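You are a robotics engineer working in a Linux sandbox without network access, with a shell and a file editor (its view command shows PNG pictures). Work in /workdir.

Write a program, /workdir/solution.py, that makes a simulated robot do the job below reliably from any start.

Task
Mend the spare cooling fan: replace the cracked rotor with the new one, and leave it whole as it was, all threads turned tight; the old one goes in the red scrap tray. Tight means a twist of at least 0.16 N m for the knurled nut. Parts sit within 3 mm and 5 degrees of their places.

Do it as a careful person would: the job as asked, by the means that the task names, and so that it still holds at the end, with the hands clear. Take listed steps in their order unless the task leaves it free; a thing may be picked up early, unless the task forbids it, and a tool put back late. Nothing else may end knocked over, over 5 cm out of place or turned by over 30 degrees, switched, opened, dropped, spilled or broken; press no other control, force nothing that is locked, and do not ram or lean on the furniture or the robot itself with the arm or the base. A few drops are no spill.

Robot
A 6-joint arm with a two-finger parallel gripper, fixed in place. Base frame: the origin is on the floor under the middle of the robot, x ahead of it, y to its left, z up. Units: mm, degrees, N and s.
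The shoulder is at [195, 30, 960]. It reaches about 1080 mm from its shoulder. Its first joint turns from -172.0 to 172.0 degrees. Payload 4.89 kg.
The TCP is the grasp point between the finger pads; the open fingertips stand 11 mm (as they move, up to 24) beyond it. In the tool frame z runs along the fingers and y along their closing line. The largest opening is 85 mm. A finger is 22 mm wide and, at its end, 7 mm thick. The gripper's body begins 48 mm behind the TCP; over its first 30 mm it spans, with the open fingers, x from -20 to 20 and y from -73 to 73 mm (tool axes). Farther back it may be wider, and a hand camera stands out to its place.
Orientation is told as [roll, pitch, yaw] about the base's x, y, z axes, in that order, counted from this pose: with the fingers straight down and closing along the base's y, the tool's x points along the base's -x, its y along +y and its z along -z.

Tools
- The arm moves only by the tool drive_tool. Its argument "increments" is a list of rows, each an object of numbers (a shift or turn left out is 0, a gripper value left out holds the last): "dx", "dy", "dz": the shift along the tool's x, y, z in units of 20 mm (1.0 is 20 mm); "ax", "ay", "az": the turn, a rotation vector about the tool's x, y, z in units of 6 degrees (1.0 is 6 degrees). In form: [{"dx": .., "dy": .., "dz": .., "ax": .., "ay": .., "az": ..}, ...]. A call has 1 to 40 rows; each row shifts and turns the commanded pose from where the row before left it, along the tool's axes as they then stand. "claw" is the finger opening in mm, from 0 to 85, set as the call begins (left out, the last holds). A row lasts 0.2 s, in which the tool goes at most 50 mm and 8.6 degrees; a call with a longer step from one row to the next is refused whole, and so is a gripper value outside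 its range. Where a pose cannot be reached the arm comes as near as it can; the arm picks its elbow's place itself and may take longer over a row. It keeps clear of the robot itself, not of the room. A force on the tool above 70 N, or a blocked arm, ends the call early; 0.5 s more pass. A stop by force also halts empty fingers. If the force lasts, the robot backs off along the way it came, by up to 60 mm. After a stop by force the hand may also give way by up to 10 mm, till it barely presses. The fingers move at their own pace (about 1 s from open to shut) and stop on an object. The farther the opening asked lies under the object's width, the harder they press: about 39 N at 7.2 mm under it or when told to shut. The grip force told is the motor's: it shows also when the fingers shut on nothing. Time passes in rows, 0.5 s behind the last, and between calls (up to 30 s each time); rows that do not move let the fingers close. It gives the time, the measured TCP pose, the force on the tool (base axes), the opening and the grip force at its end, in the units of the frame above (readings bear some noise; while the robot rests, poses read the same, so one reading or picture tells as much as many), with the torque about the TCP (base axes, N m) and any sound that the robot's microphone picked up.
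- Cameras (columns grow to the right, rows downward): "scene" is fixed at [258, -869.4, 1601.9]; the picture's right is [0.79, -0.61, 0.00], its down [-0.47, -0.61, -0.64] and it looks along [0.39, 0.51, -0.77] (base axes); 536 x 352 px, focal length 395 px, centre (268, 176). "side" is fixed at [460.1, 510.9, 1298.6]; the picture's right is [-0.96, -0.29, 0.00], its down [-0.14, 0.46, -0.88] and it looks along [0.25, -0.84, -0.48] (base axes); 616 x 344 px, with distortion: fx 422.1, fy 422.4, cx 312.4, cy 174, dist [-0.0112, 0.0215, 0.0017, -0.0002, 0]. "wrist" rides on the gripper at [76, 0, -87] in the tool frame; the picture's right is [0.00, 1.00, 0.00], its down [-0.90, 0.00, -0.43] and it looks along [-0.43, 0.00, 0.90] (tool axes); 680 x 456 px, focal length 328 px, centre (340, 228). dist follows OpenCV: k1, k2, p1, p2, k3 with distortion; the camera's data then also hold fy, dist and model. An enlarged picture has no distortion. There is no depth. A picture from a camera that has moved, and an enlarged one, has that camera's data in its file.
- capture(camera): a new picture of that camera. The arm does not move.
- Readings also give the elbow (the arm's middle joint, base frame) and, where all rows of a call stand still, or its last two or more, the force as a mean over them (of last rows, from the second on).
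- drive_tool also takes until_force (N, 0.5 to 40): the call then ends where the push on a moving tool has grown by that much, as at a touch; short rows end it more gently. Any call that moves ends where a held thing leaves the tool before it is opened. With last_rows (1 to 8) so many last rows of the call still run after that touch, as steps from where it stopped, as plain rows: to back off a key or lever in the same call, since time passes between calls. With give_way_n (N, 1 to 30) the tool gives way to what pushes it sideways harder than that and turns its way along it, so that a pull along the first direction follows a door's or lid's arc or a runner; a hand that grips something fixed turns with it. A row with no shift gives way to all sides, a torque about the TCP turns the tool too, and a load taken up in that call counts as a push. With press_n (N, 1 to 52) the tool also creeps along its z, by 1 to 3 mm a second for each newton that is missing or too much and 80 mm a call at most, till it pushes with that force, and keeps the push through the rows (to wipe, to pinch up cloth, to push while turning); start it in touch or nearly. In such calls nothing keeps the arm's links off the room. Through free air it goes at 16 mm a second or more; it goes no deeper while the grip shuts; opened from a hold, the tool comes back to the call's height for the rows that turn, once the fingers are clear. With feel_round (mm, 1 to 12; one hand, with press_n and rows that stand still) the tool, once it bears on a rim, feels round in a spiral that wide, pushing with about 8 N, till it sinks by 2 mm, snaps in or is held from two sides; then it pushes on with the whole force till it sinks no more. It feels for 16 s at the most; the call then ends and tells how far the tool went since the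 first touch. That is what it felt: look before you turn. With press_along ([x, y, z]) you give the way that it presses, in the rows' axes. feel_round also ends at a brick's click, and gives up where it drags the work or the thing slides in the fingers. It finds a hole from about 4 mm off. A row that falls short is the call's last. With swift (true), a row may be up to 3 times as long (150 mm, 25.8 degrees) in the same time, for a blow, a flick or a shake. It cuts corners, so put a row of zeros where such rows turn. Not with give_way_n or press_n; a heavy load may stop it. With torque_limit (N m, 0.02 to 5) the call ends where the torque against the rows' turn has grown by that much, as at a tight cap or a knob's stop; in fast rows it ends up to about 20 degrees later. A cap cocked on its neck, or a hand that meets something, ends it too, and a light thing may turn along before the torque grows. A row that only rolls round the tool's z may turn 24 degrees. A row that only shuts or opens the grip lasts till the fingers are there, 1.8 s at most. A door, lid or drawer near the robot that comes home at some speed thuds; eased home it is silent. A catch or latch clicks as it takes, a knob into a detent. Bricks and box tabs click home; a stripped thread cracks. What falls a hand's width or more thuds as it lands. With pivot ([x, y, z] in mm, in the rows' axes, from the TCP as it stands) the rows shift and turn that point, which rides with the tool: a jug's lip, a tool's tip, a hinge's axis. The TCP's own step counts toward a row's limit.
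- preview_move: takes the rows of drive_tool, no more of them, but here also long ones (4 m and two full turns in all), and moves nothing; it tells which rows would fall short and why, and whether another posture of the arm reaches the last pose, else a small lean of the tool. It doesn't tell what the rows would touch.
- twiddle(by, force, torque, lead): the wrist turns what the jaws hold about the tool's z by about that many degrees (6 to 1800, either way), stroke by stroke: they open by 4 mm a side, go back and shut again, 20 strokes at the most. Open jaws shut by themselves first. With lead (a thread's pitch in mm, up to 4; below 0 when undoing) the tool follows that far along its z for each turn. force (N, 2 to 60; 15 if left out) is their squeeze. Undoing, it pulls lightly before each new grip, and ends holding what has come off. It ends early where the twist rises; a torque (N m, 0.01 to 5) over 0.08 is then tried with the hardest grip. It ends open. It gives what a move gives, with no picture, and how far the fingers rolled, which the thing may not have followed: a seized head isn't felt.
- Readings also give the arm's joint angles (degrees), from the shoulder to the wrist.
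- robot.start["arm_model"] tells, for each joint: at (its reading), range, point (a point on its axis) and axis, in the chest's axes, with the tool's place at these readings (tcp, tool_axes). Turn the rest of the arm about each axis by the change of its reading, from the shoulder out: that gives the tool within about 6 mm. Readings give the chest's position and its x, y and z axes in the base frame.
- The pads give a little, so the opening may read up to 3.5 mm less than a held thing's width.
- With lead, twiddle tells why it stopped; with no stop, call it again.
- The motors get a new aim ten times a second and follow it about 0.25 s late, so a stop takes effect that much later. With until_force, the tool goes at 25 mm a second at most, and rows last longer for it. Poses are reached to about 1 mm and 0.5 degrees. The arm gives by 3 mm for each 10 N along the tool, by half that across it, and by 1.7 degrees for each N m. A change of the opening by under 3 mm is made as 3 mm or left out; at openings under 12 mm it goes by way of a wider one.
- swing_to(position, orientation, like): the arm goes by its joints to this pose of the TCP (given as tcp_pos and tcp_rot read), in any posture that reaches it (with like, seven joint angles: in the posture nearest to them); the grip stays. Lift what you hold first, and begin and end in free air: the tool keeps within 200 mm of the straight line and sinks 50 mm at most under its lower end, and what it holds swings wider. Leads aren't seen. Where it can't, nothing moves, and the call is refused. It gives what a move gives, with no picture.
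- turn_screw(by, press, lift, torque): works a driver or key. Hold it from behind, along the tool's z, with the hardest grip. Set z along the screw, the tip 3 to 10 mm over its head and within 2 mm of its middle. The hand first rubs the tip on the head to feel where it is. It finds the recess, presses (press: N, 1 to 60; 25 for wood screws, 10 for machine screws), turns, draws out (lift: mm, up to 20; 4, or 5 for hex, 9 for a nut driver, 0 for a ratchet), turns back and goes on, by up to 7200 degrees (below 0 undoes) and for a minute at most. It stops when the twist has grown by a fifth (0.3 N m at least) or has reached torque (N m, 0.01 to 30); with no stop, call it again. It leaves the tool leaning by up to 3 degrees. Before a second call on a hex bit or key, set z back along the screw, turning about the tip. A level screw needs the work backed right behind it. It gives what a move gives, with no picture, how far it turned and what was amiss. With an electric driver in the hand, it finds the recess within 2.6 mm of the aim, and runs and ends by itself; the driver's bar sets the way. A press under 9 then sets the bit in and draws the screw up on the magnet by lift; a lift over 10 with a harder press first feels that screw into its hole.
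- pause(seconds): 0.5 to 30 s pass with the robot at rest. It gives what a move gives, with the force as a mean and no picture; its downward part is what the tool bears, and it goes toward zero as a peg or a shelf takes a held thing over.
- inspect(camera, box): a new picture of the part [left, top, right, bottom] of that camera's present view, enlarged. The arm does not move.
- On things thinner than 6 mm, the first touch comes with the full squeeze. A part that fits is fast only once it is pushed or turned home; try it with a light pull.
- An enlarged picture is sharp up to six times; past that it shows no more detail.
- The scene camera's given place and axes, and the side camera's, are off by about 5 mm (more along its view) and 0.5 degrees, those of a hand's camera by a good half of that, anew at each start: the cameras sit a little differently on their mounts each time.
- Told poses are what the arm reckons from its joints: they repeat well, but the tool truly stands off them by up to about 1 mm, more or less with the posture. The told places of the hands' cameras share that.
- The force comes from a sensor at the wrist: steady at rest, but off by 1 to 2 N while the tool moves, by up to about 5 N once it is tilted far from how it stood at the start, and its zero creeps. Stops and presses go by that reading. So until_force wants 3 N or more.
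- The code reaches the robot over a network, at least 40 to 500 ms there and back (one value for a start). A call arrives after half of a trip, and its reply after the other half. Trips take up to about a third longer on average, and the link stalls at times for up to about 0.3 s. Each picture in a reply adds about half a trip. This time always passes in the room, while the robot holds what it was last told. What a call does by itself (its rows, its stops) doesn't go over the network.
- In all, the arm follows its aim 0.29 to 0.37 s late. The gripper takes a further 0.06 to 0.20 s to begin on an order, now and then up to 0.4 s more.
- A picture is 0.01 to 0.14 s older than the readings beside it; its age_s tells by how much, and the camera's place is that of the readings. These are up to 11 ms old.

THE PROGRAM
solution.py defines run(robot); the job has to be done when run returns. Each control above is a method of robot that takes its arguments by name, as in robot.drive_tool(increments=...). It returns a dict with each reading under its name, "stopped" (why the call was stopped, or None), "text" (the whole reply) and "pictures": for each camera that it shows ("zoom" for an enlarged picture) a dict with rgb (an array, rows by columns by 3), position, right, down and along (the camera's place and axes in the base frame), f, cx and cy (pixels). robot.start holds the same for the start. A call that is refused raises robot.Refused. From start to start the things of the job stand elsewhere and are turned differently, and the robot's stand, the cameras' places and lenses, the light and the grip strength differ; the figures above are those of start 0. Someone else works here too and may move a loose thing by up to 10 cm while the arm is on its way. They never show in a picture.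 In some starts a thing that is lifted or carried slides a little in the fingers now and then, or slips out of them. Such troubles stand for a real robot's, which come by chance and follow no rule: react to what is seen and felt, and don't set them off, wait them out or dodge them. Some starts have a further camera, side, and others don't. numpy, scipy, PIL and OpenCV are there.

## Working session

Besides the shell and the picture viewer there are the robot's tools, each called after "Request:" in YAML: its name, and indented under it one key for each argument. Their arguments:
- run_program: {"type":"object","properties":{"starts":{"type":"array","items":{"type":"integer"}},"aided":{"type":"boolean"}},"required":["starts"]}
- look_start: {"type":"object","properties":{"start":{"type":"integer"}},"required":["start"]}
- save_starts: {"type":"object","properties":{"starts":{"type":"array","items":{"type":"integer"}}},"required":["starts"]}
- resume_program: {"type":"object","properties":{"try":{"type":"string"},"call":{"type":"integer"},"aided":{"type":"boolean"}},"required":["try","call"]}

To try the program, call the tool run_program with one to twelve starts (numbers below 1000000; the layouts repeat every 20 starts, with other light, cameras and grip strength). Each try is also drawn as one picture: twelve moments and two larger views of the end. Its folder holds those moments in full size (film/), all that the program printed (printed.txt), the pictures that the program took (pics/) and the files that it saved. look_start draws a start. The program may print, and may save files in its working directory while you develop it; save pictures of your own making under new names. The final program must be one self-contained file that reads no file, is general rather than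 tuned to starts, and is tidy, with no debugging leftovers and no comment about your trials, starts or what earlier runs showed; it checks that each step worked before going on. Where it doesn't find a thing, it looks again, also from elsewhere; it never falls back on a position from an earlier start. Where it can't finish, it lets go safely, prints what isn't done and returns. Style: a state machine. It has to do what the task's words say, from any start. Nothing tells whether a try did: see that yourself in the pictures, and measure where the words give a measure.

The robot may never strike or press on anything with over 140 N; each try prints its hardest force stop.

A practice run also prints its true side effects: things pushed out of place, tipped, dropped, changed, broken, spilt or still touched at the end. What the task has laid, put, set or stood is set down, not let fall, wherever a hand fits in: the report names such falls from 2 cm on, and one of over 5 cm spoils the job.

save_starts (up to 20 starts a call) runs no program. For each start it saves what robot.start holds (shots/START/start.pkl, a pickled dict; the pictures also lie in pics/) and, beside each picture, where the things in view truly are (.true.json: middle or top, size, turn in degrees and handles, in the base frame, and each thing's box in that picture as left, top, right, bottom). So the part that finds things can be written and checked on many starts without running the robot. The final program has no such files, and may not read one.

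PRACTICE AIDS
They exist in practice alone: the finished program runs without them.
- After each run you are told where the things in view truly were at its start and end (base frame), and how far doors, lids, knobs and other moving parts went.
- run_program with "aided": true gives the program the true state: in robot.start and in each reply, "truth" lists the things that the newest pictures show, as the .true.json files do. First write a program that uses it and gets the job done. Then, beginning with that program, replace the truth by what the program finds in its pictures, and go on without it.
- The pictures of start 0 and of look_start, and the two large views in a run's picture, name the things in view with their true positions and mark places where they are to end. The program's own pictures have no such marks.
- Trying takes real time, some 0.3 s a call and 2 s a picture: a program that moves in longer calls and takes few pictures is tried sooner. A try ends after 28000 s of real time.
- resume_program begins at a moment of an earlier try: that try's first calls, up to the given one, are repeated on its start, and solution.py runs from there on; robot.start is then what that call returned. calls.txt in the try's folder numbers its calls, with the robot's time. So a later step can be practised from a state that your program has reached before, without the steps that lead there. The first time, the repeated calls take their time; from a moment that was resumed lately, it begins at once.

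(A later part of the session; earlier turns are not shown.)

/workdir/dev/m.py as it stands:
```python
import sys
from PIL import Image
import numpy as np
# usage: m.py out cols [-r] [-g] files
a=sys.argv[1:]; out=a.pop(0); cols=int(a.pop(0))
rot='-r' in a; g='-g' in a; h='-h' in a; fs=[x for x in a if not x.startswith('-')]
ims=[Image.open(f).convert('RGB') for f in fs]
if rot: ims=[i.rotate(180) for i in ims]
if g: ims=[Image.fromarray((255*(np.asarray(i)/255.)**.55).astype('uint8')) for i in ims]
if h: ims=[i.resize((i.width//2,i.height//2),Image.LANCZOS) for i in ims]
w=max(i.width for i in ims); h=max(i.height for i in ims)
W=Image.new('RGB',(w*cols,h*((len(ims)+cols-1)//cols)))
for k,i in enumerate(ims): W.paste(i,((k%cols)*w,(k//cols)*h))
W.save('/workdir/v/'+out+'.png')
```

Request:
run_program:
  starts: [21,25,30]

```text
start 21: the program ran to its end; ended at 1171 s after 515 calls; force stops 0; side effects: none; picture: runs/013_start21/film.png
truly, at the start (base frame, mm): new rotor middle [562.0, 48.0, 757.0], turned -117.0 degrees; wire guard middle [670.0, -310.0, 808.0], turned -90.0 degrees; knurled nut middle [654.0, -310.0, 795.0], turned -90.0 degrees; retaining cap middle [788.0, -310.0, 809.0], turned -90.0 degrees; retaining cap middle [587.0, -194.0, 809.0], turned -90.0 degrees; retaining cap middle [587.0, -426.0, 809.0], turned -90.0 degrees; cracked rotor middle [654.0, -310.0, 771.0], turned -90.0 degrees; red scrap tray top [654.0, -630.0, 744.0], turned -90.0 degrees
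truly, at the end (base frame, mm): new rotor middle [654.0, -309.0, 771.0], turned -113.0 degrees; wire guard middle [670.0, -310.0, 808.0], turned -90.0 degrees; knurled nut middle [654.0, -310.0, 795.0], turned -37.0 degrees; retaining cap middle [788.0, -310.0, 810.0], turned -90.0 degrees; retaining cap middle [587.0, -194.0, 809.0], turned -90.0 degrees; retaining cap middle [587.0, -426.0, 809.0], turned -90.0 degrees; cracked rotor middle [654.0, -631.0, 761.0], turned -90.0 degrees; red scrap tray top [654.0, -630.0, 744.0], turned -90.0 degrees; leaflet middle [931.0, -269.0, 873.0], turned -85.0 degrees; red scrap tray middle [654.0, -630.0, 755.0], turned -90.0 degrees
The nut is tightened to 0.31 N m.
The fan is mended, and the cracked rotor lies in the scrap tray.

start 25: the program ran to its end; ended at 832 s after 386 calls; force stops 0; side effects: none; picture: runs/013_start25/film.png
truly, at the start (base frame, mm): new rotor middle [582.0, -30.0, 757.0], turned 85.0 degrees; wire guard middle [770.0, -310.0, 808.0], turned -90.0 degrees; knurled nut middle [754.0, -310.0, 795.0], turned -90.0 degrees; retaining cap middle [888.0, -310.0, 809.0], turned -90.0 degrees; retaining cap middle [687.0, -194.0, 809.0], turned -90.0 degrees; retaining cap middle [687.0, -426.0, 809.0], turned -90.0 degrees; cracked rotor middle [754.0, -310.0, 771.0], turned -90.0 degrees; red scrap tray top [754.0, -630.0, 744.0], turned -90.0 degrees
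truly, at the end (base frame, mm): new rotor middle [754.0, -310.0, 771.0], turned 85.0 degrees; wire guard middle [770.0, -311.0, 808.0], turned -90.0 degrees; knurled nut middle [754.0, -310.0, 795.0], turned -127.0 degrees; retaining cap middle [888.0, -310.0, 810.0], turned -93.0 degrees; retaining cap middle [687.0, -194.0, 809.0], turned -90.0 degrees; retaining cap middle [687.0, -426.0, 810.0], turned -92.0 degrees; cracked rotor middle [751.0, -631.0, 761.0], turned -90.0 degrees; red scrap tray top [754.0, -630.0, 744.0], turned -90.0 degrees; leaflet middle [1034.0, -349.0, 873.0], turned -94.0 degrees; red scrap tray middle [754.0, -630.0, 755.0], turned -90.0 degrees
The nut is tightened to 0.46 N m.
The fan is mended, and the cracked rotor lies in the scrap tray.

start 30: the program ran to its end; ended at 1123 s after 553 calls; force stops 0; side effects: none; picture: runs/013_start30/film.png
truly, at the start (base frame, mm): new rotor middle [871.0, 195.0, 757.0], turned 6.0 degrees; wire guard middle [770.0, -160.0, 808.0], turned -90.0 degrees; knurled nut middle [754.0, -160.0, 795.0], turned -90.0 degrees; retaining cap middle [888.0, -160.0, 809.0], turned -90.0 degrees; retaining cap middle [687.0, -44.0, 809.0], turned -90.0 degrees; retaining cap middle [687.0, -276.0, 809.0], turned -90.0 degrees; cracked rotor middle [754.0, -160.0, 771.0], turned -90.0 degrees; red scrap tray top [754.0, -480.0, 744.0], turned -90.0 degrees
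truly, at the end (base frame, mm): new rotor middle [754.0, -160.0, 771.0], turned 6.0 degrees; wire guard middle [770.0, -160.0, 808.0], turned -90.0 degrees; knurled nut middle [754.0, -160.0, 795.0], turned -72.0 degrees; retaining cap middle [888.0, -160.0, 809.0], turned -30.0 degrees; retaining cap middle [687.0, -44.0, 809.0], turned -88.0 degrees; retaining cap middle [687.0, -276.0, 809.0], turned -90.0 degrees; cracked rotor middle [754.0, -482.0, 761.0], turned -90.0 degrees; red scrap tray top [754.0, -480.0, 744.0], turned -90.0 degrees; leaflet middle [1052.0, -159.0, 873.0], turned -90.0 degrees; red scrap tray middle [754.0, -480.0, 755.0], turned -90.0 degrees
Trying to pull the caps off: the fingers couldn't be set round the cap.
Trying to lift the guard off: a part slipped out of the fingers.
The nut is tightened to 0.41 N m.
Not done: push the caps home; look the work over.
```

```bash
cd /workdir; for s in 21 25 30; do f=runs/013_start$s/log.txt; echo == $s; grep -v "^ drv" $f | awk '/^ pic/{p=$2;next} /^SEE/{ if ($NF<0.72 && $2!="search" && $2!="find_tray" && $2!="nut") print p,$0; next} /^STATE/{printf "%s>%s ", $2,$4; if($2=="CALIBRATE") print $0; next} /^SPOT/{next} {print p,$0}' | cut -c1-170; grep -o "heard: .*" $f | sort | uniq -c; done
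```

```text
== 21
FIND_FAN>CALIBRATE 7 CAL [-2.89, -1.5, 0.0, -0.02, -0.16, 0.06] [ 654.9 -309.   741.9] y0.1 t0.0 28 0.13
CALIBRATE>SURVEY STATE CALIBRATE -> SURVEY [ 654.9 -309.   741. ] y0.1 t0.0
SURVEY>PULL_CAPS 14 GRIP cap [ 1.1 -0.1 -3.5] y-0.1 t0.8
18 GRIP cap [ 7.   0.5 -7.6] y59.7 t10.2
22 GRIP cap [ 7.9  0.  -8.1] y-60.2 t10.6
PULL_CAPS>LIFT_GUARD 26 GRIP guard [ 0.1  0.4 -9.8] y0.3 t0.1
LIFT_GUARD>UNDO_NUT 30 GRIP nut [  1.3   0.4 -12. ] y-115.7 t0.1
UNDO_NUT>SCRAP_ROTOR 35 GRIP cracked rotor [  0.6   0.6 -11. ] y0.1 t0.2
SCRAP_ROTOR>FIT_ROTOR 39 GRIP new rotor [  0.8   0.  -10.9] y0.1 t0.1
FIT_ROTOR>START_NUT 43 GRIP nut [ -0.9  -0.6 -11.7] y-115.7 t0.1
START_NUT>TIGHTEN_NUT 46 PRINT The nut is tightened to 0.31 N m.
TIGHTEN_NUT>FIT_GUARD 50 GRIP guard [  0.2   0.4 -10.3] y0.2 t0.3
FIT_GUARD>FIT_CAPS 54 GRIP cap [ 7.   0.5 -8.4] y0.3 t10.0
58 GRIP cap [-1.1  0.5 -3.2] y59.7 t0.2
62 GRIP cap [-0.8 -0.2 -3.1] y-60.2 t0.0
FIT_CAPS>CHECK CHECK>FIT_CAPS 70 GRIP cap [ 2.1  0.1 -4.7] y0.0 t4.1
FIT_CAPS>CHECK CHECK>FIT_CAPS 78 GRIP cap [ 6.1  0.2 -6.1] y0.3 t8.8
79 GRIP cap [ 5.4  0.3 -6.2] y0.3 t4.2
FIT_CAPS>CHECK CHECK>FIT_CAPS 87 GRIP cap [ 3.  -0.  -5.3] y0.2 t3.5
FIT_CAPS>CHECK CHECK>FIT_CAPS 95 GRIP cap [ 7.   0.4 -8.9] y0.1 t10.4
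FIT_CAPS>CHECK 99 PRINT The fan is mended, and the cracked rotor lies in the scrap tray.
CHECK>END 
      5 heard: pop
      3 heard: snap
      1 heard: snap stopped in row 5: it sank and bears again, or is held from two sides; the commanded pose is now the measured o
== 25
FIND_FAN>CALIBRATE 7 CAL [-0.38, 0.32, 0.0, -0.03, -0.05, -0.18] [ 754.1 -310.5  739.5] y0.0 t0.0 28 0.16
CALIBRATE>SURVEY STATE CALIBRATE -> SURVEY [ 754.1 -310.5  739.6] y0.0 t0.0
SURVEY>PULL_CAPS 14 GRIP cap [ 2.6 -0.9 -5.5] y-0.2 t3.7
18 GRIP cap [-0.2 -0.5 -3.9] y60.0 t3.4
22 GRIP cap [ 0.5 -0.5 -2.2] y-60.1 t1.0
PULL_CAPS>LIFT_GUARD 26 GRIP guard [ -0.3  -0.5 -10.6] y-0.4 t0.3
LIFT_GUARD>UNDO_NUT 30 GRIP nut [  0.4  -0.5 -12.9] y-120.8 t0.0
UNDO_NUT>SCRAP_ROTOR 35 GRIP cracked rotor [  0.8  -0.5 -12.8] y42.3 t7.9
SCRAP_ROTOR>FIT_ROTOR 39 GRIP new rotor [ -0.   -0.8 -11.2] y0.1 t0.3
FIT_ROTOR>START_NUT 43 GRIP nut [ -0.7  -0.1 -12.2] y-120.7 t0.2
START_NUT>TIGHTEN_NUT 46 PRINT The nut is tightened to 0.46 N m.
TIGHTEN_NUT>FIT_GUARD 50 GRIP guard [  0.2  -0.6 -10.1] y-0.2 t0.2
FIT_GUARD>FIT_CAPS 54 GRIP cap [ 4.5 -0.7 -6. ] y0.1 t6.1
58 GRIP cap [-0.1 -0.2 -2.9] y59.6 t0.2
62 GRIP cap [ 8.5 -1.3 -9.7] y-60.0 t14.5
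63 GRIP cap [ 8.4 -1.1 -9.7] y-60.0 t14.5
FIT_CAPS>CHECK 67 PRINT The fan is mended, and the cracked rotor lies in the scrap tray.
CHECK>END 
      3 heard: pop
      1 heard: snap
== 30
FIND_FAN>CALIBRATE 7 CAL [-1.64, 2.21, 0.0, -0.23, 0.24, 0.35] [ 753.9 -159.1  745.4] y-0.1 t0.0 26 0.29
CALIBRATE>SURVEY STATE CALIBRATE -> SURVEY [ 753.9 -159.1  740.4] y-0.1 t0.0
SURVEY>PULL_CAPS PULL_CAPS>None 17 PRINT Trying to pull the caps off: the fingers couldn't be set round the cap.
RECOVER>PULL_CAPS 20 GRIP cap [-1.1 -0.  -3.1] y-0.2 t1.3
24 GRIP cap [-1.2 -0.1 -3.3] y60.0 t0.8
28 GRIP cap [-0.8  0.2 -2.7] y-59.9 t0.8
PULL_CAPS>LIFT_GUARD LIFT_GUARD>None 31 PRINT Trying to lift the guard off: a part slipped out of the fingers.
RECOVER>LIFT_GUARD LIFT_GUARD>UNDO_NUT 34 GRIP nut [ -2.5   0.4 -12.5] y-131.1 t0.2
UNDO_NUT>SCRAP_ROTOR 39 GRIP cracked rotor [ -0.1  -0.  -10.9] y-0.1 t0.4
SCRAP_ROTOR>FIT_ROTOR 43 GRIP new rotor [ -0.3   0.4 -11.8] y0.0 t0.1
FIT_ROTOR>START_NUT 47 GRIP nut [  0.5   0.4 -11.1] y-131.1 t0.0
START_NUT>TIGHTEN_NUT 50 PRINT The nut is tightened to 0.41 N m.
TIGHTEN_NUT>FIT_GUARD 52 SEE fit_resting [529.9 136.9 827.4] y0.0 t0.0 0.2
56 GRIP guard [  0.1   0.5 -10.3] y0.4 t0.2
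FIT_GUARD>FIT_CAPS 58 SEE fit_resting [ 544.3 -249.5  769.4] y-0.4 t0.0 0.0
62 GRIP cap [ 0.7  0.3 -3.2] y60.1 t0.2
66 GRIP cap [ 0.2 -0.2 -4.4] y59.9 t0.4
70 GRIP cap [ 1.1  0.6 -3.7] y-59.6 t2.4
FIT_CAPS>CHECK CHECK>FIT_CAPS 78 GRIP cap [ 0.3  0.5 -2.9] y59.8 t0.3
FIT_CAPS>CHECK CHECK>FIT_CAPS 86 GRIP cap [ 0.2  0.  -3.2] y59.9 t0.2
FIT_CAPS>CHECK 90 SEE fit_resting [ 686.8 -275.3  823.4] y0.1 t0.0 0.7
CHECK>FIT_CAPS 94 GRIP cap [-0.1  0.1 -3.4] y60.5 t0.1
FIT_CAPS>CHECK CHECK>FIT_CAPS 102 GRIP cap [ 0.1  0.2 -3.6] y60.5 t0.4
FIT_CAPS>CHECK CHECK>FIT_CAPS 110 GRIP cap [ 0.9  0.4 -3.2] y60.8 t0.1
FIT_CAPS>CHECK CHECK>FIT_CAPS 114 PRINT Not done: push the caps home; look the work over.
GIVE_UP>END 
      8 heard: pop
      8 heard: snap
```

```bash
cd /workdir; f=runs/013_start30/log.txt; grep -v "^ drv" $f | awk '/^ pic/{p=$2;next} {print p,$0}' | awk '($1>=12&&$1<=19)||($1>=29&&$1<=35)||($1>=52&&$1<=61)||($1>=72&&$1<=75)' | cut -c1-100; f=runs/013_start21/log.txt; grep -v "^ drv" $f | awk '/^ pic/{p=$2;next} {print p,$0}' | awk '($1>=66&&$1<=67)' | cut -c1-100; grep -B4 -A8 "left the tool" runs/013_start30/log.txt | cut -c1-200; python - <<'E'
import glob,os
fs=lambda s:[f for f in sorted(glob.glob(f'runs/013_start{s}/pics/*.png')) if ('wrist' in f or 'zoom' in f) and '/000_' not in f]
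a,b=fs(30),fs(25)
os.system('python dev/m.py a 3 -h '+' '.join([a[i-1] for i in (2,3,4,5,12,13,74)]+[b[i-1] for i in (61,62)]))
E
```

```text
12 SEE fit_resting [ 887.  -158.9  824.7] y-0.0 t3.2 0.97
13 SEE fit_resting [ 890.2 -158.9  821.9] y-0.1 t8.3 0.81
14 SEE fit_resting [ 887.4 -158.9  823.4] y-0.1 t0.0 0.8
15 SEE fit_resting [ 887.1 -159.   824.7] y-0.1 t3.4 0.97
16 SEE fit_resting [ 890.7 -158.9  821.5] y-0.2 t9.0 0.83
17 SEE fit_resting [ 887.6 -158.9  823.4] y-0.1 t0.0 0.83
17 STATE PULL_CAPS -> None [ 753.9 -159.1  740.4] y-0.1 t0.0
17 PRINT Trying to pull the caps off: the fingers couldn't be set round the cap.
17 STATE RECOVER -> PULL_CAPS [ 753.9 -159.1  740.4] y-0.1 t0.0
18 SEE fit_resting [ 887.6 -159.1  823.4] y-0.1 t0.0 0.79
19 SEE fit_resting [ 887.5 -158.8  823.7] y-0.1 t4.3 0.9
29 SEE fit_resting [ 548.8 -334.4  769.4] y-59.9 t0.0 1.0
29 STATE PULL_CAPS -> LIFT_GUARD [ 753.9 -159.1  740.4] y-0.1 t0.0
30 SEE fit_resting [ 753.8 -158.9  827.4] y-0.1 t0.0 0.82
31 SEE fit_resting [ 753.6 -159.1  827.4] y-0.1 t0.0 0.83
31 STATE LIFT_GUARD -> None [ 753.9 -159.1  740.4] y-0.1 t0.0
31 PRINT Trying to lift the guard off: a part slipped out of the fingers.
31 STATE RECOVER -> LIFT_GUARD [ 753.9 -159.1  740.4] y-0.1 t0.0
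31 STATE LIFT_GUARD -> UNDO_NUT [ 753.9 -159.1  740.4] y-0.1 t0.0
32 SEE nut True [ 753.9 -159.1  802.7] y-0.1 t0.0
33 SEE nut True [ 753.9 -159.1  802.4] y-0.1 t0.0
34 SEE fit_held [ 540.9 -158.9  769.9] y-131.1 t0.2 0.89
34 GRIP nut [ -2.5   0.4 -12.5] y-131.1 t0.2
35 SEE fit_resting [ 544.5 -159.1  754.4] y-131.1 t0.0 0.89
35 STATE UNDO_NUT -> SCRAP_ROTOR [ 753.9 -159.1  740.4] y-0.1 t0.0
52 SEE fit_resting [529.9 136.9 827.4] y0.0 t0.0 0.2
53 SEE search [530.9 136.1 777.4] y-0.1 t0.0 0.76
54 SEE fit_resting [530.8 136.2 777.4] y-0.1 t0.0 0.79
55 SEE fit_resting [530.6 136.  777.4] y-0.1 t0.0 0.77
56 SEE fit_held [ 754.1 -157.4  858.3] y0.1 t0.6 0.72
56 GRIP guard [  0.1   0.5 -10.3] y0.4 t0.2
57 SEE fit_resting [ 754.4 -158.9  827.4] y0.0 t0.0 0.83
57 STATE FIT_GUARD -> FIT_CAPS [ 753.9 -159.1  740.4] y-0.1 t0.0
58 SEE fit_resting [ 544.3 -249.5  769.4] y-0.4 t0.0 0.0
59 SEE search [ 564.2 -189.6  769.4] y0.0 t0.0 0.7
60 SEE fit_resting [ 563.1 -189.4  769.4] y0.0 t0.0 1.0
61 SEE fit_resting [ 563.2 -189.4  769.4] y0.0 t0.0 0.94
72 SEE find_tray [ 753.4 -479.5  744.4] y0.0 t0.0 0.85
73 SEE fit_resting [ 754.  -481.6  778.4] y0.0 t0.0 0.92
74 SEE fit_resting [ 899.  -159.7  812.1] y60.1 t4.8 0.86
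74 SEE fit_resting [687.2 -42.9 823.4] y0.1 t0.0 1.0
74 SEE fit_resting [ 686.8 -275.1  823.4] y0.1 t0.0 0.82
74 STATE CHECK -> FIT_CAPS [ 753.9 -159.1  740.4] y-0.1 t0.0
75 SEE fit_resting [ 887.4 -158.9  823.4] y60.0 t0.0 0.92
66 SEE fit_resting [ 799.3 -308.8  815.6] y0.4 t2.4 0.96
66 SEE fit_resting [ 587.6 -193.   824. ] y-0.3 t0.0 1.0
66 SEE fit_resting [ 588.  -425.2  824. ] y0.1 t0.0 0.92
66 STATE CHECK -> FIT_CAPS [ 654.9 -309.   741. ] y0.1 t0.0
67 SEE fit_resting [ 790.  -308.9  824. ] y0.3 t0.0 0.99
 drv 0 {'claw': 24} [ 754.1 -159.3  837.4] y0.0 t0.2 aim- [-0.3  0.3 -0. ] Mz 0.03 w 40.0 j6 -23.8 t: 189.5 force: [-0.8, 1.1, 0.6]
 drv 10 {'until_force': 30} [ 753.9 -159.3  884.7] y-0.1 t0.2 aim- [-0.1  0.3  0.7] Mz 0.0 w 40.0 j6 -23.8 t: 192.4 force: [-0.3, 0.1, -2.4]
 drv 1 {} [ 753.9 -159.3  884.7] y-0.1 t0.2 aim- [-0.1  0.3  0.7] Mz 0.01 w 40.0 j6 -23.8 t: 194.0 force: [-0.3, 0.3, -2.4]
 drv 11 {} [529.2 135.8 878.7] y-0.1 t0.2 aim- [ 0.2 -0.1 -0.3] Mz 0.02 w 40.0 j6 0.2 t: 197.5 force: [-0.1, -0.1, -2.1]
 drv 3 {} [529.3 136.  803.4] y-0.1 t0.2 aim- [0. 0. 0.] Mz 0.01 w 24.0 j6 0.2 t: 199.4 force: [-0.1, 0.1, 0.3] stopped in row 5: the held thing left the tool; the commanded pose is now the measured o
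STATE LIFT_GUARD -> None [ 753.9 -159.1  740.4] y-0.1 t0.0
PRINT Trying to lift the guard off: a part slipped out of the fingers.
 drv 0 {} [529.4 135.8 803.6] y-0.1 t0.2 aim- [-0.1  0.2 -0.2] Mz 0.02 w 24.0 j6 0.2 t: 201.3 force: [-0.3, -0.1, 0.0]
 drv 0 {'claw': 44.0} [529.4 135.9 803.6] y-0.1 t0.2 aim- [-0.1  0.1 -0.2] Mz 0.01 w 44.0 j6 0.2 t: 202.8 force: [-0.1, -0.1, 0.0]
 drv 15 {'until_force': 30} [529.  136.  878.5] y-0.1 t0.2 aim- [ 0.3  0.  -0.1] Mz 0.01 w 44.0 j6 0.2 t: 207.2 force: [-0.1, 0.6, -0.3]
STATE RECOVER -> LIFT_GUARD [ 753.9 -159.1  740.4] y-0.1 t0.0
STATE LIFT_GUARD -> UNDO_NUT [ 753.9 -159.1  740.4] y-0.1 t0.0
 drv 11 {'claw': 50} [ 753.8 -159.6  878.7] y-0.1 t0.2 aim- [ 0.1  0.5 -0.3] Mz 0.02 w 50.0 j6 -23.8 t: 210.7 force: [-0.6, 0.6, 0.0]
```

View /workdir/v/a.png

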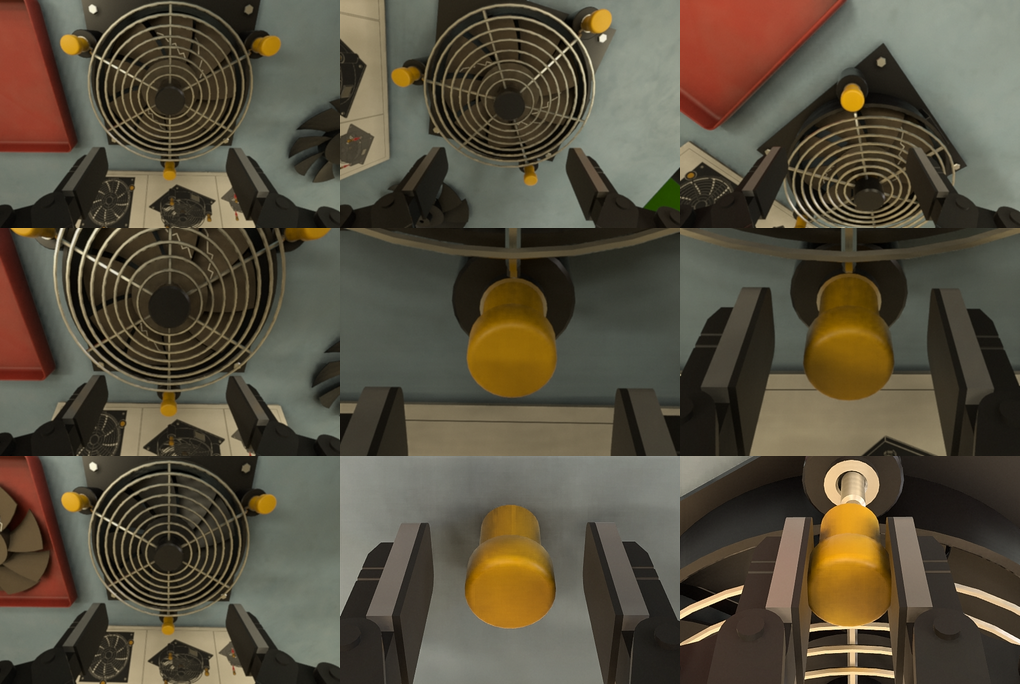

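```bash
cd /workdir; ls dev runs | head -80; cat dev/p0_geometry.py dev/p1_vision.py
```

```text
dev:
b.sh
dbg.py
e1.py
e2.py
e3.py
e4.py
e5.py
e6.py
e7.py
ed.py
lib.py
m.py
mounts.pkl
p0_geometry.py
p1_vision.py
p2_arm.py
p3_job.py
p4_states.py
t.py
t1.py
t2.py
t3.py
t4.py
t5.py
t6.py
top.py

runs:
002_start0
003_start0
004_start0
005_start0
006_start0
007_start0
008_start0
009_start0
010_start0
011_start1
011_start10
011_start12
011_start15
011_start2
011_start3
011_start4
011_start5
011_start6
011_start7
011_start8
011_start9
012_start20
012_start23
013_start21
013_start25
013_start30
"""Replace the cracked rotor of the spare cooling fan.

Units are mm, degrees, N and N m.  A part's frame has its origin in the middle of
the part's top face and z up its axis.  The hand's frame lies at the TCP, with z up
the fingers and x away from the wrist camera, so that it is upright with the fingers down.
"""
from collections import Counter, namedtuple
from enum import Enum
from itertools import chain, combinations

import cv2
import numpy as np
from scipy import ndimage
from scipy.optimize import least_squares
from scipy.spatial.transform import Rotation

ORIGIN, UP = np.zeros(3), np.array([0.0, 0.0, 1.0])
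TOOL_AXES = np.diag([-1.0, 1.0, -1.0])      # in the hand's frame


# ---------------------------------------------------------------- geometry

def unit(v):
    return v / (np.linalg.norm(v, axis=-1, keepdims=True) + 1e-12)


def rotation(vector):
    return Rotation.from_rotvec(vector, degrees=True).as_matrix()


def rotation_vector(matrix):
    return Rotation.from_matrix(matrix).as_rotvec(degrees=True)


def spin(angle):
    return rotation(UP * angle)


def angle_between(a, b):
    return float(np.degrees(np.arccos(np.clip(unit(a) @ unit(b), -1, 1))))


def swing(a, b):
    """The shortest turn that takes direction a to direction b."""
    return rotation(unit(np.cross(a, b)) * angle_between(a, b))


def wrap(angle, period=360.0):
    return (angle + period / 2) % period - period / 2


def bearing(v):
    return float(np.degrees(np.arctan2(v[1], v[0])))


def at_height(p, z):
    return np.array([p[0], p[1], z], float)


def apart(a, b):
    """Distance as seen from above."""
    return float(np.hypot(a[0] - b[0], a[1] - b[1]))


def circle(radius, z=0.0, count=48, centre=(0.0, 0.0)):
    a = np.arange(count) * 2 * np.pi / count
    return np.c_[centre[0] + radius * np.cos(a), centre[1] + radius * np.sin(a), np.full(count, z)]


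class Pose(namedtuple("Pose", "p R")):
    """A frame: its origin p and its axes, the columns of R."""

    def __matmul__(self, other):
        return Pose(self.p + self.R @ other.p, self.R @ other.R)

    def inverse(self):
        return Pose(-self.R.T @ self.p, self.R.T)

    def apply(self, points):
        return points @ self.R.T + self.p

    def shifted(self, by):
        return Pose(self.p + by, self.R)

    def at_height(self, z):
        return Pose(at_height(self.p, z), self.R)

    def nudged(self, change):
        """Shifted by change[:3] and turned about its own origin by change[3:]."""
        return Pose(self.p + change[:3], rotation(change[3:]) @ self.R)

    @property
    def axis(self):
        return self.R[:, 2]

    @property
    def tilt(self):
        return angle_between(self.axis, UP)

    @property
    def yaw(self):
        return bearing(swing(self.axis, UP) @ self.R[:, 0])


def upright(p, yaw=0.0):
    return Pose(np.array(p, float), spin(yaw))


# ---------------------------------------------------------------- pictures

def tip_reach(opening):
    """How far the fingertips stand beyond the TCP."""
    return float(np.interp(opening, [0, 22, 36, 50, 68, 85], [23.6, 23.8, 22.9, 20.8, 16.7, 10.8]))


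def gripper_blocks(opening):
    """Convex blocks, in the hand's frame, that cover the fingers and their body."""
    half, tip = opening / 2 - 0.5, tip_reach(opening)
    sections = [[(11.5, half, half + 9, tip), (11.5, half, half + 9, tip - 40)],
                [(9, half + 5, half + 17, tip - 2), (9, half + 5, half + 20, tip - 30)],
                [(15, half + 1, half + 24, tip - 28), (21, half - 1, half + 36, tip - 42),
                 (21, min(half - 1, 14), 73, -50)]]
    blocks = [[(sx * x, side * y, z) for x, y0, y1, z in block for y in (y0, y1) for sx in (-1, 1)]
              for block in sections for side in (-1, 1)]
    blocks.append([(x, y, z) for x in (-32, 20) for y in (-45, 45) for z in (-48, -70)])
    return [np.array(block) @ TOOL_AXES for block in blocks]


def inside(outline, pixels, margin):
    """Which pixels lie in the convex hull of the outline, grown by the margin."""
    hull = cv2.convexHull(outline.astype(np.float32))[:, 0].astype(float)
    along = unit(np.roll(hull, -1, axis=0) - hull)
    outward = np.c_[along[:, 1], -along[:, 0]]
    return (pixels @ outward.T - (hull * outward).sum(1)).max(1) < margin


def sample(image, pixels):
    grid = pixels.astype(np.float32)
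    return cv2.remap(image, grid[..., 0], grid[..., 1], cv2.INTER_LINEAR)


def grid(plane, half, cell):
    """A square of points in the xy plane of a pose."""
    steps = np.arange(-half, half + cell / 2, cell)
    x, y = np.meshgrid(steps, steps)
    return plane.apply(np.stack([x, y, np.zeros_like(x)], -1))


def largest_patch(mask):
    labels, count = ndimage.label(mask)
    return labels == 1 + np.bincount(labels.ravel())[1:].argmax() if count else mask


class View:
    """A picture with its camera, and the part of it that the gripper leaves clear."""

    def __init__(self, picture, hand=None, opening=None, mount=None):
        self.rgb = np.asarray(picture["rgb"], np.float32)
        axes = np.array([picture[k] for k in ("right", "down", "along")], float).T
        self.told = Pose(np.array(picture["position"], float), Rotation.from_matrix(axes).as_matrix())
        self.hand, self.camera = hand, self.told
        self.f = float(picture["f"])
        self.centre = np.array([picture["cx"], picture["cy"]], float) - 0.5
        self.clear = np.zeros(self.rgb.shape[:2], np.float32)
        self.clear[3:-3, 3:-3] = 1
        self._channels = {}
        if hand:
            self.remount(mount)
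            for block in gripper_blocks(opening):
                corners = self.project(hand.apply(block)).clip(-20000, 20000).round().astype(np.int32)
                cv2.fillConvexPoly(self.clear, cv2.convexHull(corners), 0)

    def remount(self, mount):
        """Correct the told camera pose by three shifts and three turns, in the hand's axes."""
        self.camera = self.told.nudged(np.r_[self.hand.R @ mount[:3], self.hand.R @ mount[3:]])

    def project(self, points):
        local = (points - self.camera.p) @ self.camera.R
        return self.centre + self.f * local[..., :2] / np.maximum(local[..., 2:], 1.0)

    def hit(self, pixels, z):
        """Where the rays of the pixels meet the level z."""
        rays = np.c_[(pixels - self.centre) / self.f, np.ones(len(pixels))] @ self.camera.R.T
        return self.camera.p + rays * (z - self.camera.p[2]) / np.minimum(rays[:, 2:], -1e-6)

    def middle(self, z):
        """The place at the level z that a wrist picture shows midway over the fingers."""
        return self.hit(self.centre * [[1, 0.7]], z)[0]

    def scale(self, points):
        """Pixels to a millimetre at the points."""
        return self.f / np.maximum((points - self.camera.p) @ self.camera.axis, 20.0)

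    def shows(self, pixels):
        return sample(self.clear, pixels) > 0.99

    def channel(self, name):
        if name not in self._channels:
            r, g, b = np.moveaxis(self.rgb, -1, 0)
            image = {"yellow": lambda: (r + g) / 2 - b, "shade": lambda: 60 * np.log(self.rgb + 20)}[name]()
            self._channels[name] = cv2.GaussianBlur(image, (0, 0), 0.9)
        return self._channels[name]

    def colours(self, points):
        return sample(self.rgb, self.project(points))


def is_yellow(rgb):
    r, g, b = np.moveaxis(rgb, -1, 0)
    return (b < 0.6 * g - 5) & (g > 0.55 * r) & (g < 1.05 * r)


def is_red(rgb):
    r, g, b = np.moveaxis(rgb, -1, 0)
    return (g < 0.6 * r - 3) & (b < 0.6 * r) & (b > 0.4 * g)


# ---------------------------------------------------------------- shapes

def rim(radius, z, count, centre=(0.0, 0.0), wire=0.0):
    """Points and tangents along a round edge, or along a wire of that half thickness."""
    return np.c_[circle(radius, z, count, centre), np.cross(UP, circle(1, 0, count)), np.full(count, wire)]


def spoke(angle, radii, z, wire):
    way = spin(angle)[:, 0]
    return np.array([np.r_[way * r + UP * z, way, wire] for r in radii])


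def turned(*profile):
    """A convex solid of revolution from (radius, z) pairs."""
    return np.vstack([circle(radius, z) for radius, z in profile])


class Shape:
    """A kind of part: what a camera sees of it, its size, and how it is gripped.

    solids are convex and show their outlines; lines are further edges and wires.  The
    search goes by the circles key_radii at the level key_z.  The footprint lists discs as
    (centre, radius).  The fingers close on the width, with the TCP grip_z over the top.
    A part that isn't round has a period in yaw.
    """

    def __init__(self, solids, lines, key_radii, key_z, footprint, height, width, grip_z,
                 channel="shade", period=0):
        self.solids, self.lines = solids, np.vstack(lines + [np.zeros((0, 7))])
        self.key_radii, self.key_z, self.channel, self.period = np.array(key_radii), key_z, channel, period
        self.footprint, self.height, self.width, self.grip_z = footprint, height, width, grip_z

    def edges(self, view, pose):
        """Visible edge points in the part's frame, their normals in the picture, and wire sizes."""
        outlines = [view.project(pose.apply(solid)) for solid in self.solids]
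        rows, owners = [self.lines], [np.full(len(self.lines), -1)]
        for index, (solid, outline) in enumerate(zip(self.solids, outlines)):
            order = cv2.convexHull(outline.astype(np.float32), returnPoints=False)[:, 0]
            order = np.r_[order, order[0]]
            length = np.r_[0, np.cumsum(np.linalg.norm(np.diff(outline[order], axis=0), axis=1))]
            marks = np.linspace(0, length[-1], 64, endpoint=False)
            border = np.stack([np.interp(marks, length, c) for c in solid[order].T], -1)
            rows.append(np.c_[border, unit(np.roll(border, -1, 0) - np.roll(border, 1, 0)), np.zeros(64)])
            owners.append(np.full(64, index))
        rows, owners = np.vstack(rows), np.concatenate(owners)
        points, tangents, wires = rows[:, :3], rows[:, 3:6], rows[:, 6]
        pixels = view.project(pose.apply(points))
        along = unit(view.project(pose.apply(points + 0.1 * tangents)) - pixels)
        on_top = (owners < 0) & (points[:, 2] > -1) & ((view.camera.p - pose.p) @ pose.axis > 0)
        keep = view.shows(pixels[None])[0]
        for index, outline in enumerate(outlines):
            keep &= on_top | (owners == index) | ~inside(outline, pixels, 1.0)
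        return points[keep], np.c_[along[:, 1], -along[:, 0]][keep], wires[keep]


GUARD_RINGS = np.linspace(32, 110.5, 8)
PIN_CIRCLE = 134
EYES = circle(PIN_CIRCLE, 0, 3)

CAP = Shape([turned((9, 0), (10.4, -0.6), (11, -2), (11, -9), (10.4, -10.4), (9, -11)),
             turned((8.5, -11), (8.5, -29))], [],
            key_radii=[11], key_z=-2, footprint=[(ORIGIN, 11)],
            height=29, width=22, grip_z=3, channel="yellow")
NUT = Shape([turned((14.9, 0), (14.9, -14))], [rim(14.9, 0, 48), rim(6.1, 0, 24), rim(5.3, -0.9, 24)],
            key_radii=[14.9, 5.7], key_z=0, footprint=[(ORIGIN, 15)], height=14, width=30, grip_z=12)
ROTOR = Shape([turned((19, 0), (19, -15))], [rim(46, -15, 120), rim(19, 0, 48), rim(5.2, -0.3, 32)],
              key_radii=[46], key_z=-15, footprint=[(ORIGIN, 106)], height=34, width=38, grip_z=11)
GUARD = Shape([turned((18.5, 0), (20, -2), (20, -14))],
              [rim(radius, -14.7, int(radius / 2), wire=1.2) for radius in GUARD_RINGS]
              + [spoke(angle, GUARD_RINGS[1:] - 5.6, -16, 1.2) for angle in range(0, 360, 60)]
              + [rim(radius, -33, 24, eye) for eye in EYES for radius in (5.3, 10)],
              key_radii=GUARD_RINGS, key_z=-14.7, footprint=[(ORIGIN, 112)] + [(eye, 10) for eye in EYES],
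              height=37, width=40, grip_z=10, period=120)

# Heights over the bench of the tops of things on the fan, and the tray's size.
GUARD_TOP, CAP_TOP, PIN_TOP, NUT_TOP, SPINDLE_TOP, ROTOR_TOP = 87, 83, 68, 62, 59, 48
CAP_SEATS = EYES + UP * CAP_TOP
TRAY_SIDE, TRAY_RIM, TRAY_FLOOR = 260, 30, 4


# ---------------------------------------------------------------- fitting

Match = namedtuple("Match", "points pixels normals found")
Sighting = namedtuple("Sighting", "pose score")

# How far a guess may be off: three shifts and three turns, in the base's axes.
ANY_POSE = (50, 50, 50, 30, 30, 30)
UNTILTED = (50, 50, 50, 0, 0, 30)
ON_LEVEL = (50, 50, 0, 0, 0, 30)
ON_AXIS = (0, 0, 50, 0, 0, 0)
NEAR, WIDE = (4, 3, 2, 1.5, 1, 1), (10, 8, 5, 3, 2, 1.5, 1)
SEEN, SURE = 0.55, 0.66         # scores of a sighting that will do, and of one that ends a search


def match_edges(shape, view, pose, span):
    """Pair the shape's edge points with picture edges up to span mm across them."""
    points, normals, wires = shape.edges(view, pose)
    if not len(points):
        return Match(points, normals, normals, np.zeros(0, bool))
    pixels = view.project(pose.apply(points))
    reach = np.clip(span * view.scale(pose.p), 2.5, 80)
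    offsets = np.arange(-np.ceil(reach) - 0.5, np.ceil(reach) + 0.6, 0.5)
    across = pixels[:, None] + offsets[:, None] * normals[:, None]
    along = np.c_[-normals[:, 1], normals[:, 0]][:, None]
    image = view.channel(shape.channel)

    def slope(shift):
        ends = [across + (np.c_[shift + end] * normals)[:, None] for end in (0.5, -0.5)]
        return np.atleast_3d(np.mean([sample(image, ends[0] + k * along) - sample(image, ends[1] + k * along)
                                      for k in (-1.5, 0, 1.5)], 0))

    half = np.where(wires > 0, np.maximum(wires * view.scale(pose.apply(points)), 1.2), 0)
    change = slope(-half)
    if wires.any():
        change -= slope(half) * (wires > 0)[:, None, None]
    strength = np.sqrt((change ** 2).mean(-1))
    before, here, after = strength[:, :-2], strength[:, 1:-1], strength[:, 2:]
    floor = 0.8 if shape.channel == "shade" else 2.5
    peak = (here >= before) & (here > after) & (here > floor) & view.shows(across)[:, 1:-1]
    merit = peak * here ** 0.7 * np.exp(-(offsets[1:-1] / reach) ** 2)
    pick = np.arange(len(points)), merit.argmax(1)
    bend = np.minimum(before[pick] - 2 * here[pick] + after[pick], -1e-6)
    shift = offsets[1 + pick[1]] + 0.25 * ((before[pick] - after[pick]) / bend).clip(-1, 1)
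    return Match(points, pixels + shift[:, None] * normals, normals, merit[pick] > 0)


def misfit(view, pose, match):
    """How far, in mm, each matched edge point lies from its edge."""
    gaps = ((view.project(pose.apply(match.points)) - match.pixels) * match.normals).sum(1)
    return gaps[match.found] / view.scale(pose.p)


def agreement(shape, view, pose, tolerance=0.5):
    """The share of the shape's visible edges that the picture bears out."""
    match = match_edges(shape, view, pose, 1.5)
    good = np.abs(misfit(view, pose, match)) < max(tolerance, 0.7 / view.scale(pose.p))
    return good.sum() / max(len(match.points), 40, 0.5 * len(shape.lines))


def soften(gaps, width):
    """Residuals whose squares grow only slowly beyond the width."""
    return np.sign(gaps) * np.sqrt(np.log1p((gaps / width) ** 2))


def fit(shape, view, guess, freedom, spans=NEAR):
    """Draw the shape from the guess onto the picture's edges."""
    freedom = np.r_[freedom[:5], freedom[5] if shape.period else 0.0]
    basis = np.eye(6)[:, freedom > 0]
    change = np.zeros(basis.shape[1])

    def residuals(x, match, span):
        gaps = misfit(view, guess.nudged(basis @ x), match)
        return np.r_[soften(gaps, span / 3), 2 * x / freedom[freedom > 0]]

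    for span in spans:
        match = match_edges(shape, view, guess.nudged(basis @ change), span)
        change = least_squares(residuals, change, max_nfev=12, args=(match, span)).x
    pose = guess.nudged(basis @ change)
    return Sighting(pose, agreement(shape, view, pose))


def best(sightings):
    return max(sightings, key=lambda sighting: sighting.score, default=Sighting(None, 0.0))


def fit_resting(shape, view, guess, levels):
    """Fit a part that most likely stands upright, with its top at one of these levels."""
    free = best(fit(shape, view, start, ANY_POSE)
                for start in (guess, fit(shape, view, guess, ON_LEVEL, WIDE).pose))
    level = min(levels, key=lambda z: abs(z - free.pose.p[2]))
    place = view.hit(view.project(free.pose.p)[None], level)[0]
    resting = fit(shape, view, upright(place, free.pose.yaw), ON_LEVEL)
    return resting if resting.score > 0.8 * free.score and abs(level - free.pose.p[2]) < 8 else free


def fit_held(shape, view, guess):
    """Fit a part that may have slid in the fingers; a tilt too small to tell is left out."""
    free = best(fit(shape, view, guess.shifted(-UP * slide), ANY_POSE) for slide in (0, 4, 8, -4))
    if np.radians(angle_between(free.pose.axis, guess.axis)) * shape.key_radii.max() > 0.4:
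        return free
    return fit(shape, view, Pose(free.pose.p, swing(free.pose.axis, guess.axis) @ free.pose.R), UNTILTED)


# ---------------------------------------------------------------- searching

def edge_field(image, valid, floor):
    """Edge directions as doubled angles, of length near 1 on any clear edge."""
    gy, gx = np.gradient(np.atleast_3d(image), axis=(0, 1))
    xx, yy, xy = (gx * gx).mean(-1), (gy * gy).mean(-1), (gx * gy).mean(-1)
    weight = ndimage.binary_erosion(valid, iterations=2) / (xx + yy + floor ** 2)
    return [np.float32((xx - yy) * weight), np.float32(2 * xy * weight)]


def circle_votes(field, radii):
    """For each cell, how well the edges agree with circles of these radii round it."""
    steps = np.arange(-int(radii.max()) - 3, int(radii.max()) + 4)
    x, y = np.meshgrid(steps, steps)
    band = np.exp(-(np.hypot(x, y)[..., None] - radii) ** 2 / 3).sum(-1)
    angle = 2 * np.arctan2(y, x)
    return sum(cv2.filter2D(layer, -1, np.float32(band * wave / band.sum()), borderType=cv2.BORDER_CONSTANT)
               for layer, wave in zip(field, (np.cos(angle), np.sin(angle))))


def proposals(shape, view, place, half, axes, lifts):
    """Poses round the place, with these axes and so much higher, that show the key circles."""
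    centre, eye = place + UP * shape.key_z, view.camera.p
    cell = max(0.9 / view.scale(centre), min(shape.key_radii.max() / 40, 1.0))
    found = []
    for axis in axes:
        plane = Pose(centre, swing(UP, axis))
        places = grid(plane, half + shape.key_radii.max(), cell)
        pixels = view.project(places)
        floor = 1.5 if shape.channel == "shade" else 6
        field = edge_field(sample(view.channel(shape.channel), pixels), view.shows(pixels), floor)
        for lift in lifts:
            nearer = 1 - lift / (eye[2] - centre[2])
            votes = circle_votes(field, shape.key_radii / nearer / cell)
            for at in zip(*np.nonzero((votes == ndimage.maximum_filter(votes, 9)) & (votes > 0.12))):
                top = eye + (places[at] - eye) * nearer - axis * shape.key_z
                found.append(Sighting(Pose(top, plane.R), votes[at]))
    return [sighting.pose for sighting in sorted(found, key=lambda sighting: -sighting.score)]


def search(shape, view, place, half, allowed, tumbled=False):
    """Find the part within about half of the place: at its level, or if tumbled, also propped up."""
    axes, lifts, freedom, count = [UP], [0], ON_LEVEL, 8
    if tumbled:
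        axes += [rotation(way) @ UP for tilt, ways in ((12, 6), (24, 10)) for way in circle(tilt, 0, ways)]
        lifts, freedom, count = range(-16, 90, 8), ANY_POSE, 24
    guesses = [pose for pose in proposals(shape, view, place, half, axes, lifts) if allowed(pose)][:count]
    sightings = [fit(shape, view, guess, freedom) for guess in guesses]
    found = best(sighting for sighting in sightings if allowed(sighting.pose))
    if shape.period and found.pose:
        turns = [found.pose @ upright(ORIGIN, yaw - shape.period / 2) for yaw in range(shape.period)]
        found = fit(shape, view, max(turns, key=lambda pose: agreement(shape, view, pose, 1.2)), freedom)
    return found


def find_fan(view, levels):
    """The fan's foot, at one of these levels, from the triangle of its yellow caps; or None."""
    _, _, stats, blobs = cv2.connectedComponentsWithStats(np.uint8(is_yellow(view.rgb) * view.clear))
    found = []
    for level in levels:
        spots = view.hit(blobs, level + CAP_TOP - 10)
        area = stats[:, cv2.CC_STAT_AREA] / view.scale(spots) ** 2
        for caps in map(np.array, combinations(spots[(area > 150) & (area < 1500)][:30], 3)):
            error = np.abs(np.linalg.norm(caps - np.roll(caps, 1, 0), axis=1) - PIN_CIRCLE * 3 ** 0.5).max()
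            if error < 14:
                middle = caps.mean(0)
                knob = view.colours(circle(10, level + GUARD_TOP, 8, middle)[None])
                if np.median(knob) < 0.45 * view.colours(caps[None])[..., 0].mean():
                    yaw = wrap(bearing(caps[0] - middle), 120)
                    found.append(Sighting(upright(at_height(middle, level), yaw), -error))
    return best(found).pose


def find_tray(view, level):
    """The middle of the red tray's floor, from the outline of its rim."""
    cell = 3
    places = grid(upright(view.middle(level + TRAY_RIM)), 450, cell)
    red = np.float32(np.where(is_red(view.colours(places)), 1, -1) * view.shows(view.project(places)))
    found = []
    for yaw in range(-44, 45, 2):
        beyond = np.abs(grid(upright(ORIGIN, -yaw), 210, cell)).max(-1) - TRAY_SIDE / 2
        outline = np.float32(-np.sign(beyond) * (np.abs(beyond) < 12))
        votes = cv2.filter2D(red, -1, outline / np.abs(outline).sum(), borderType=cv2.BORDER_CONSTANT)
        middle = places.reshape(-1, 3)[votes.argmax()]
        found.append(Sighting(upright(at_height(middle, level + TRAY_FLOOR), yaw), votes.max()))
    return best(found)


def bare_bench(views, places):
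    """Which of the places lie on the largest stretch that the views show free of edges."""
    bare = np.zeros(places.shape[:2], bool)
    for view in views:
        gradient = np.gradient(cv2.GaussianBlur(view.channel("shade"), (0, 0), 1.5), axis=(0, 1))
        slope = np.sqrt(np.square(gradient).sum(0).mean(-1))
        limit = max(0.9, 5 * np.percentile(slope, 25))
        edges = ndimage.binary_propagation(slope > 2 * limit, mask=slope > limit)
        smooth = largest_patch(~ndimage.binary_dilation(edges, iterations=2)
                               & (view.clear > 0) & ~is_red(view.rgb))
        bare |= sample(np.float32(smooth), view.project(places)) > 0.5
    return bare


def calibrate(views, fan):
    """Find how the wrist camera truly sits, from the caps seen under several wrist turns.

    Returns the correction to its mount, the fan's pose and the remaining errors.  A shift
    along the fingers can't be told from the fan's height, and is left at zero.
    """
    def unpack(x):
        mount = np.r_[x[:2], 0, x[2:5]]
        for view in views:
            view.remount(mount)
        return mount, fan.nudged(np.r_[x[5:8], 0, 0, x[8]])

    def gaps(x):
        caps = unpack(x)[1].apply(CAP_SEATS)
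        return np.ravel([(view.project(caps[index]) - pixel) / view.scale(caps[index])
                         for view, index, pixel in seen])

    x = np.zeros(9)
    for spans in (WIDE, NEAR, NEAR[3:]):
        seen = []
        for index, place in enumerate(unpack(x)[1].apply(CAP_SEATS)):
            for view in views:
                cap = fit(CAP, view, upright(place), ON_LEVEL, spans)
                if cap.score > SEEN:
                    seen.append((view, index, view.project(cap.pose.p)))
        x = least_squares(lambda x: np.r_[1.5 * soften(gaps(x), 0.3), x[:2] / 3, x[2:5] / 0.3], x).x
    return *unpack(x), gaps(x)
```

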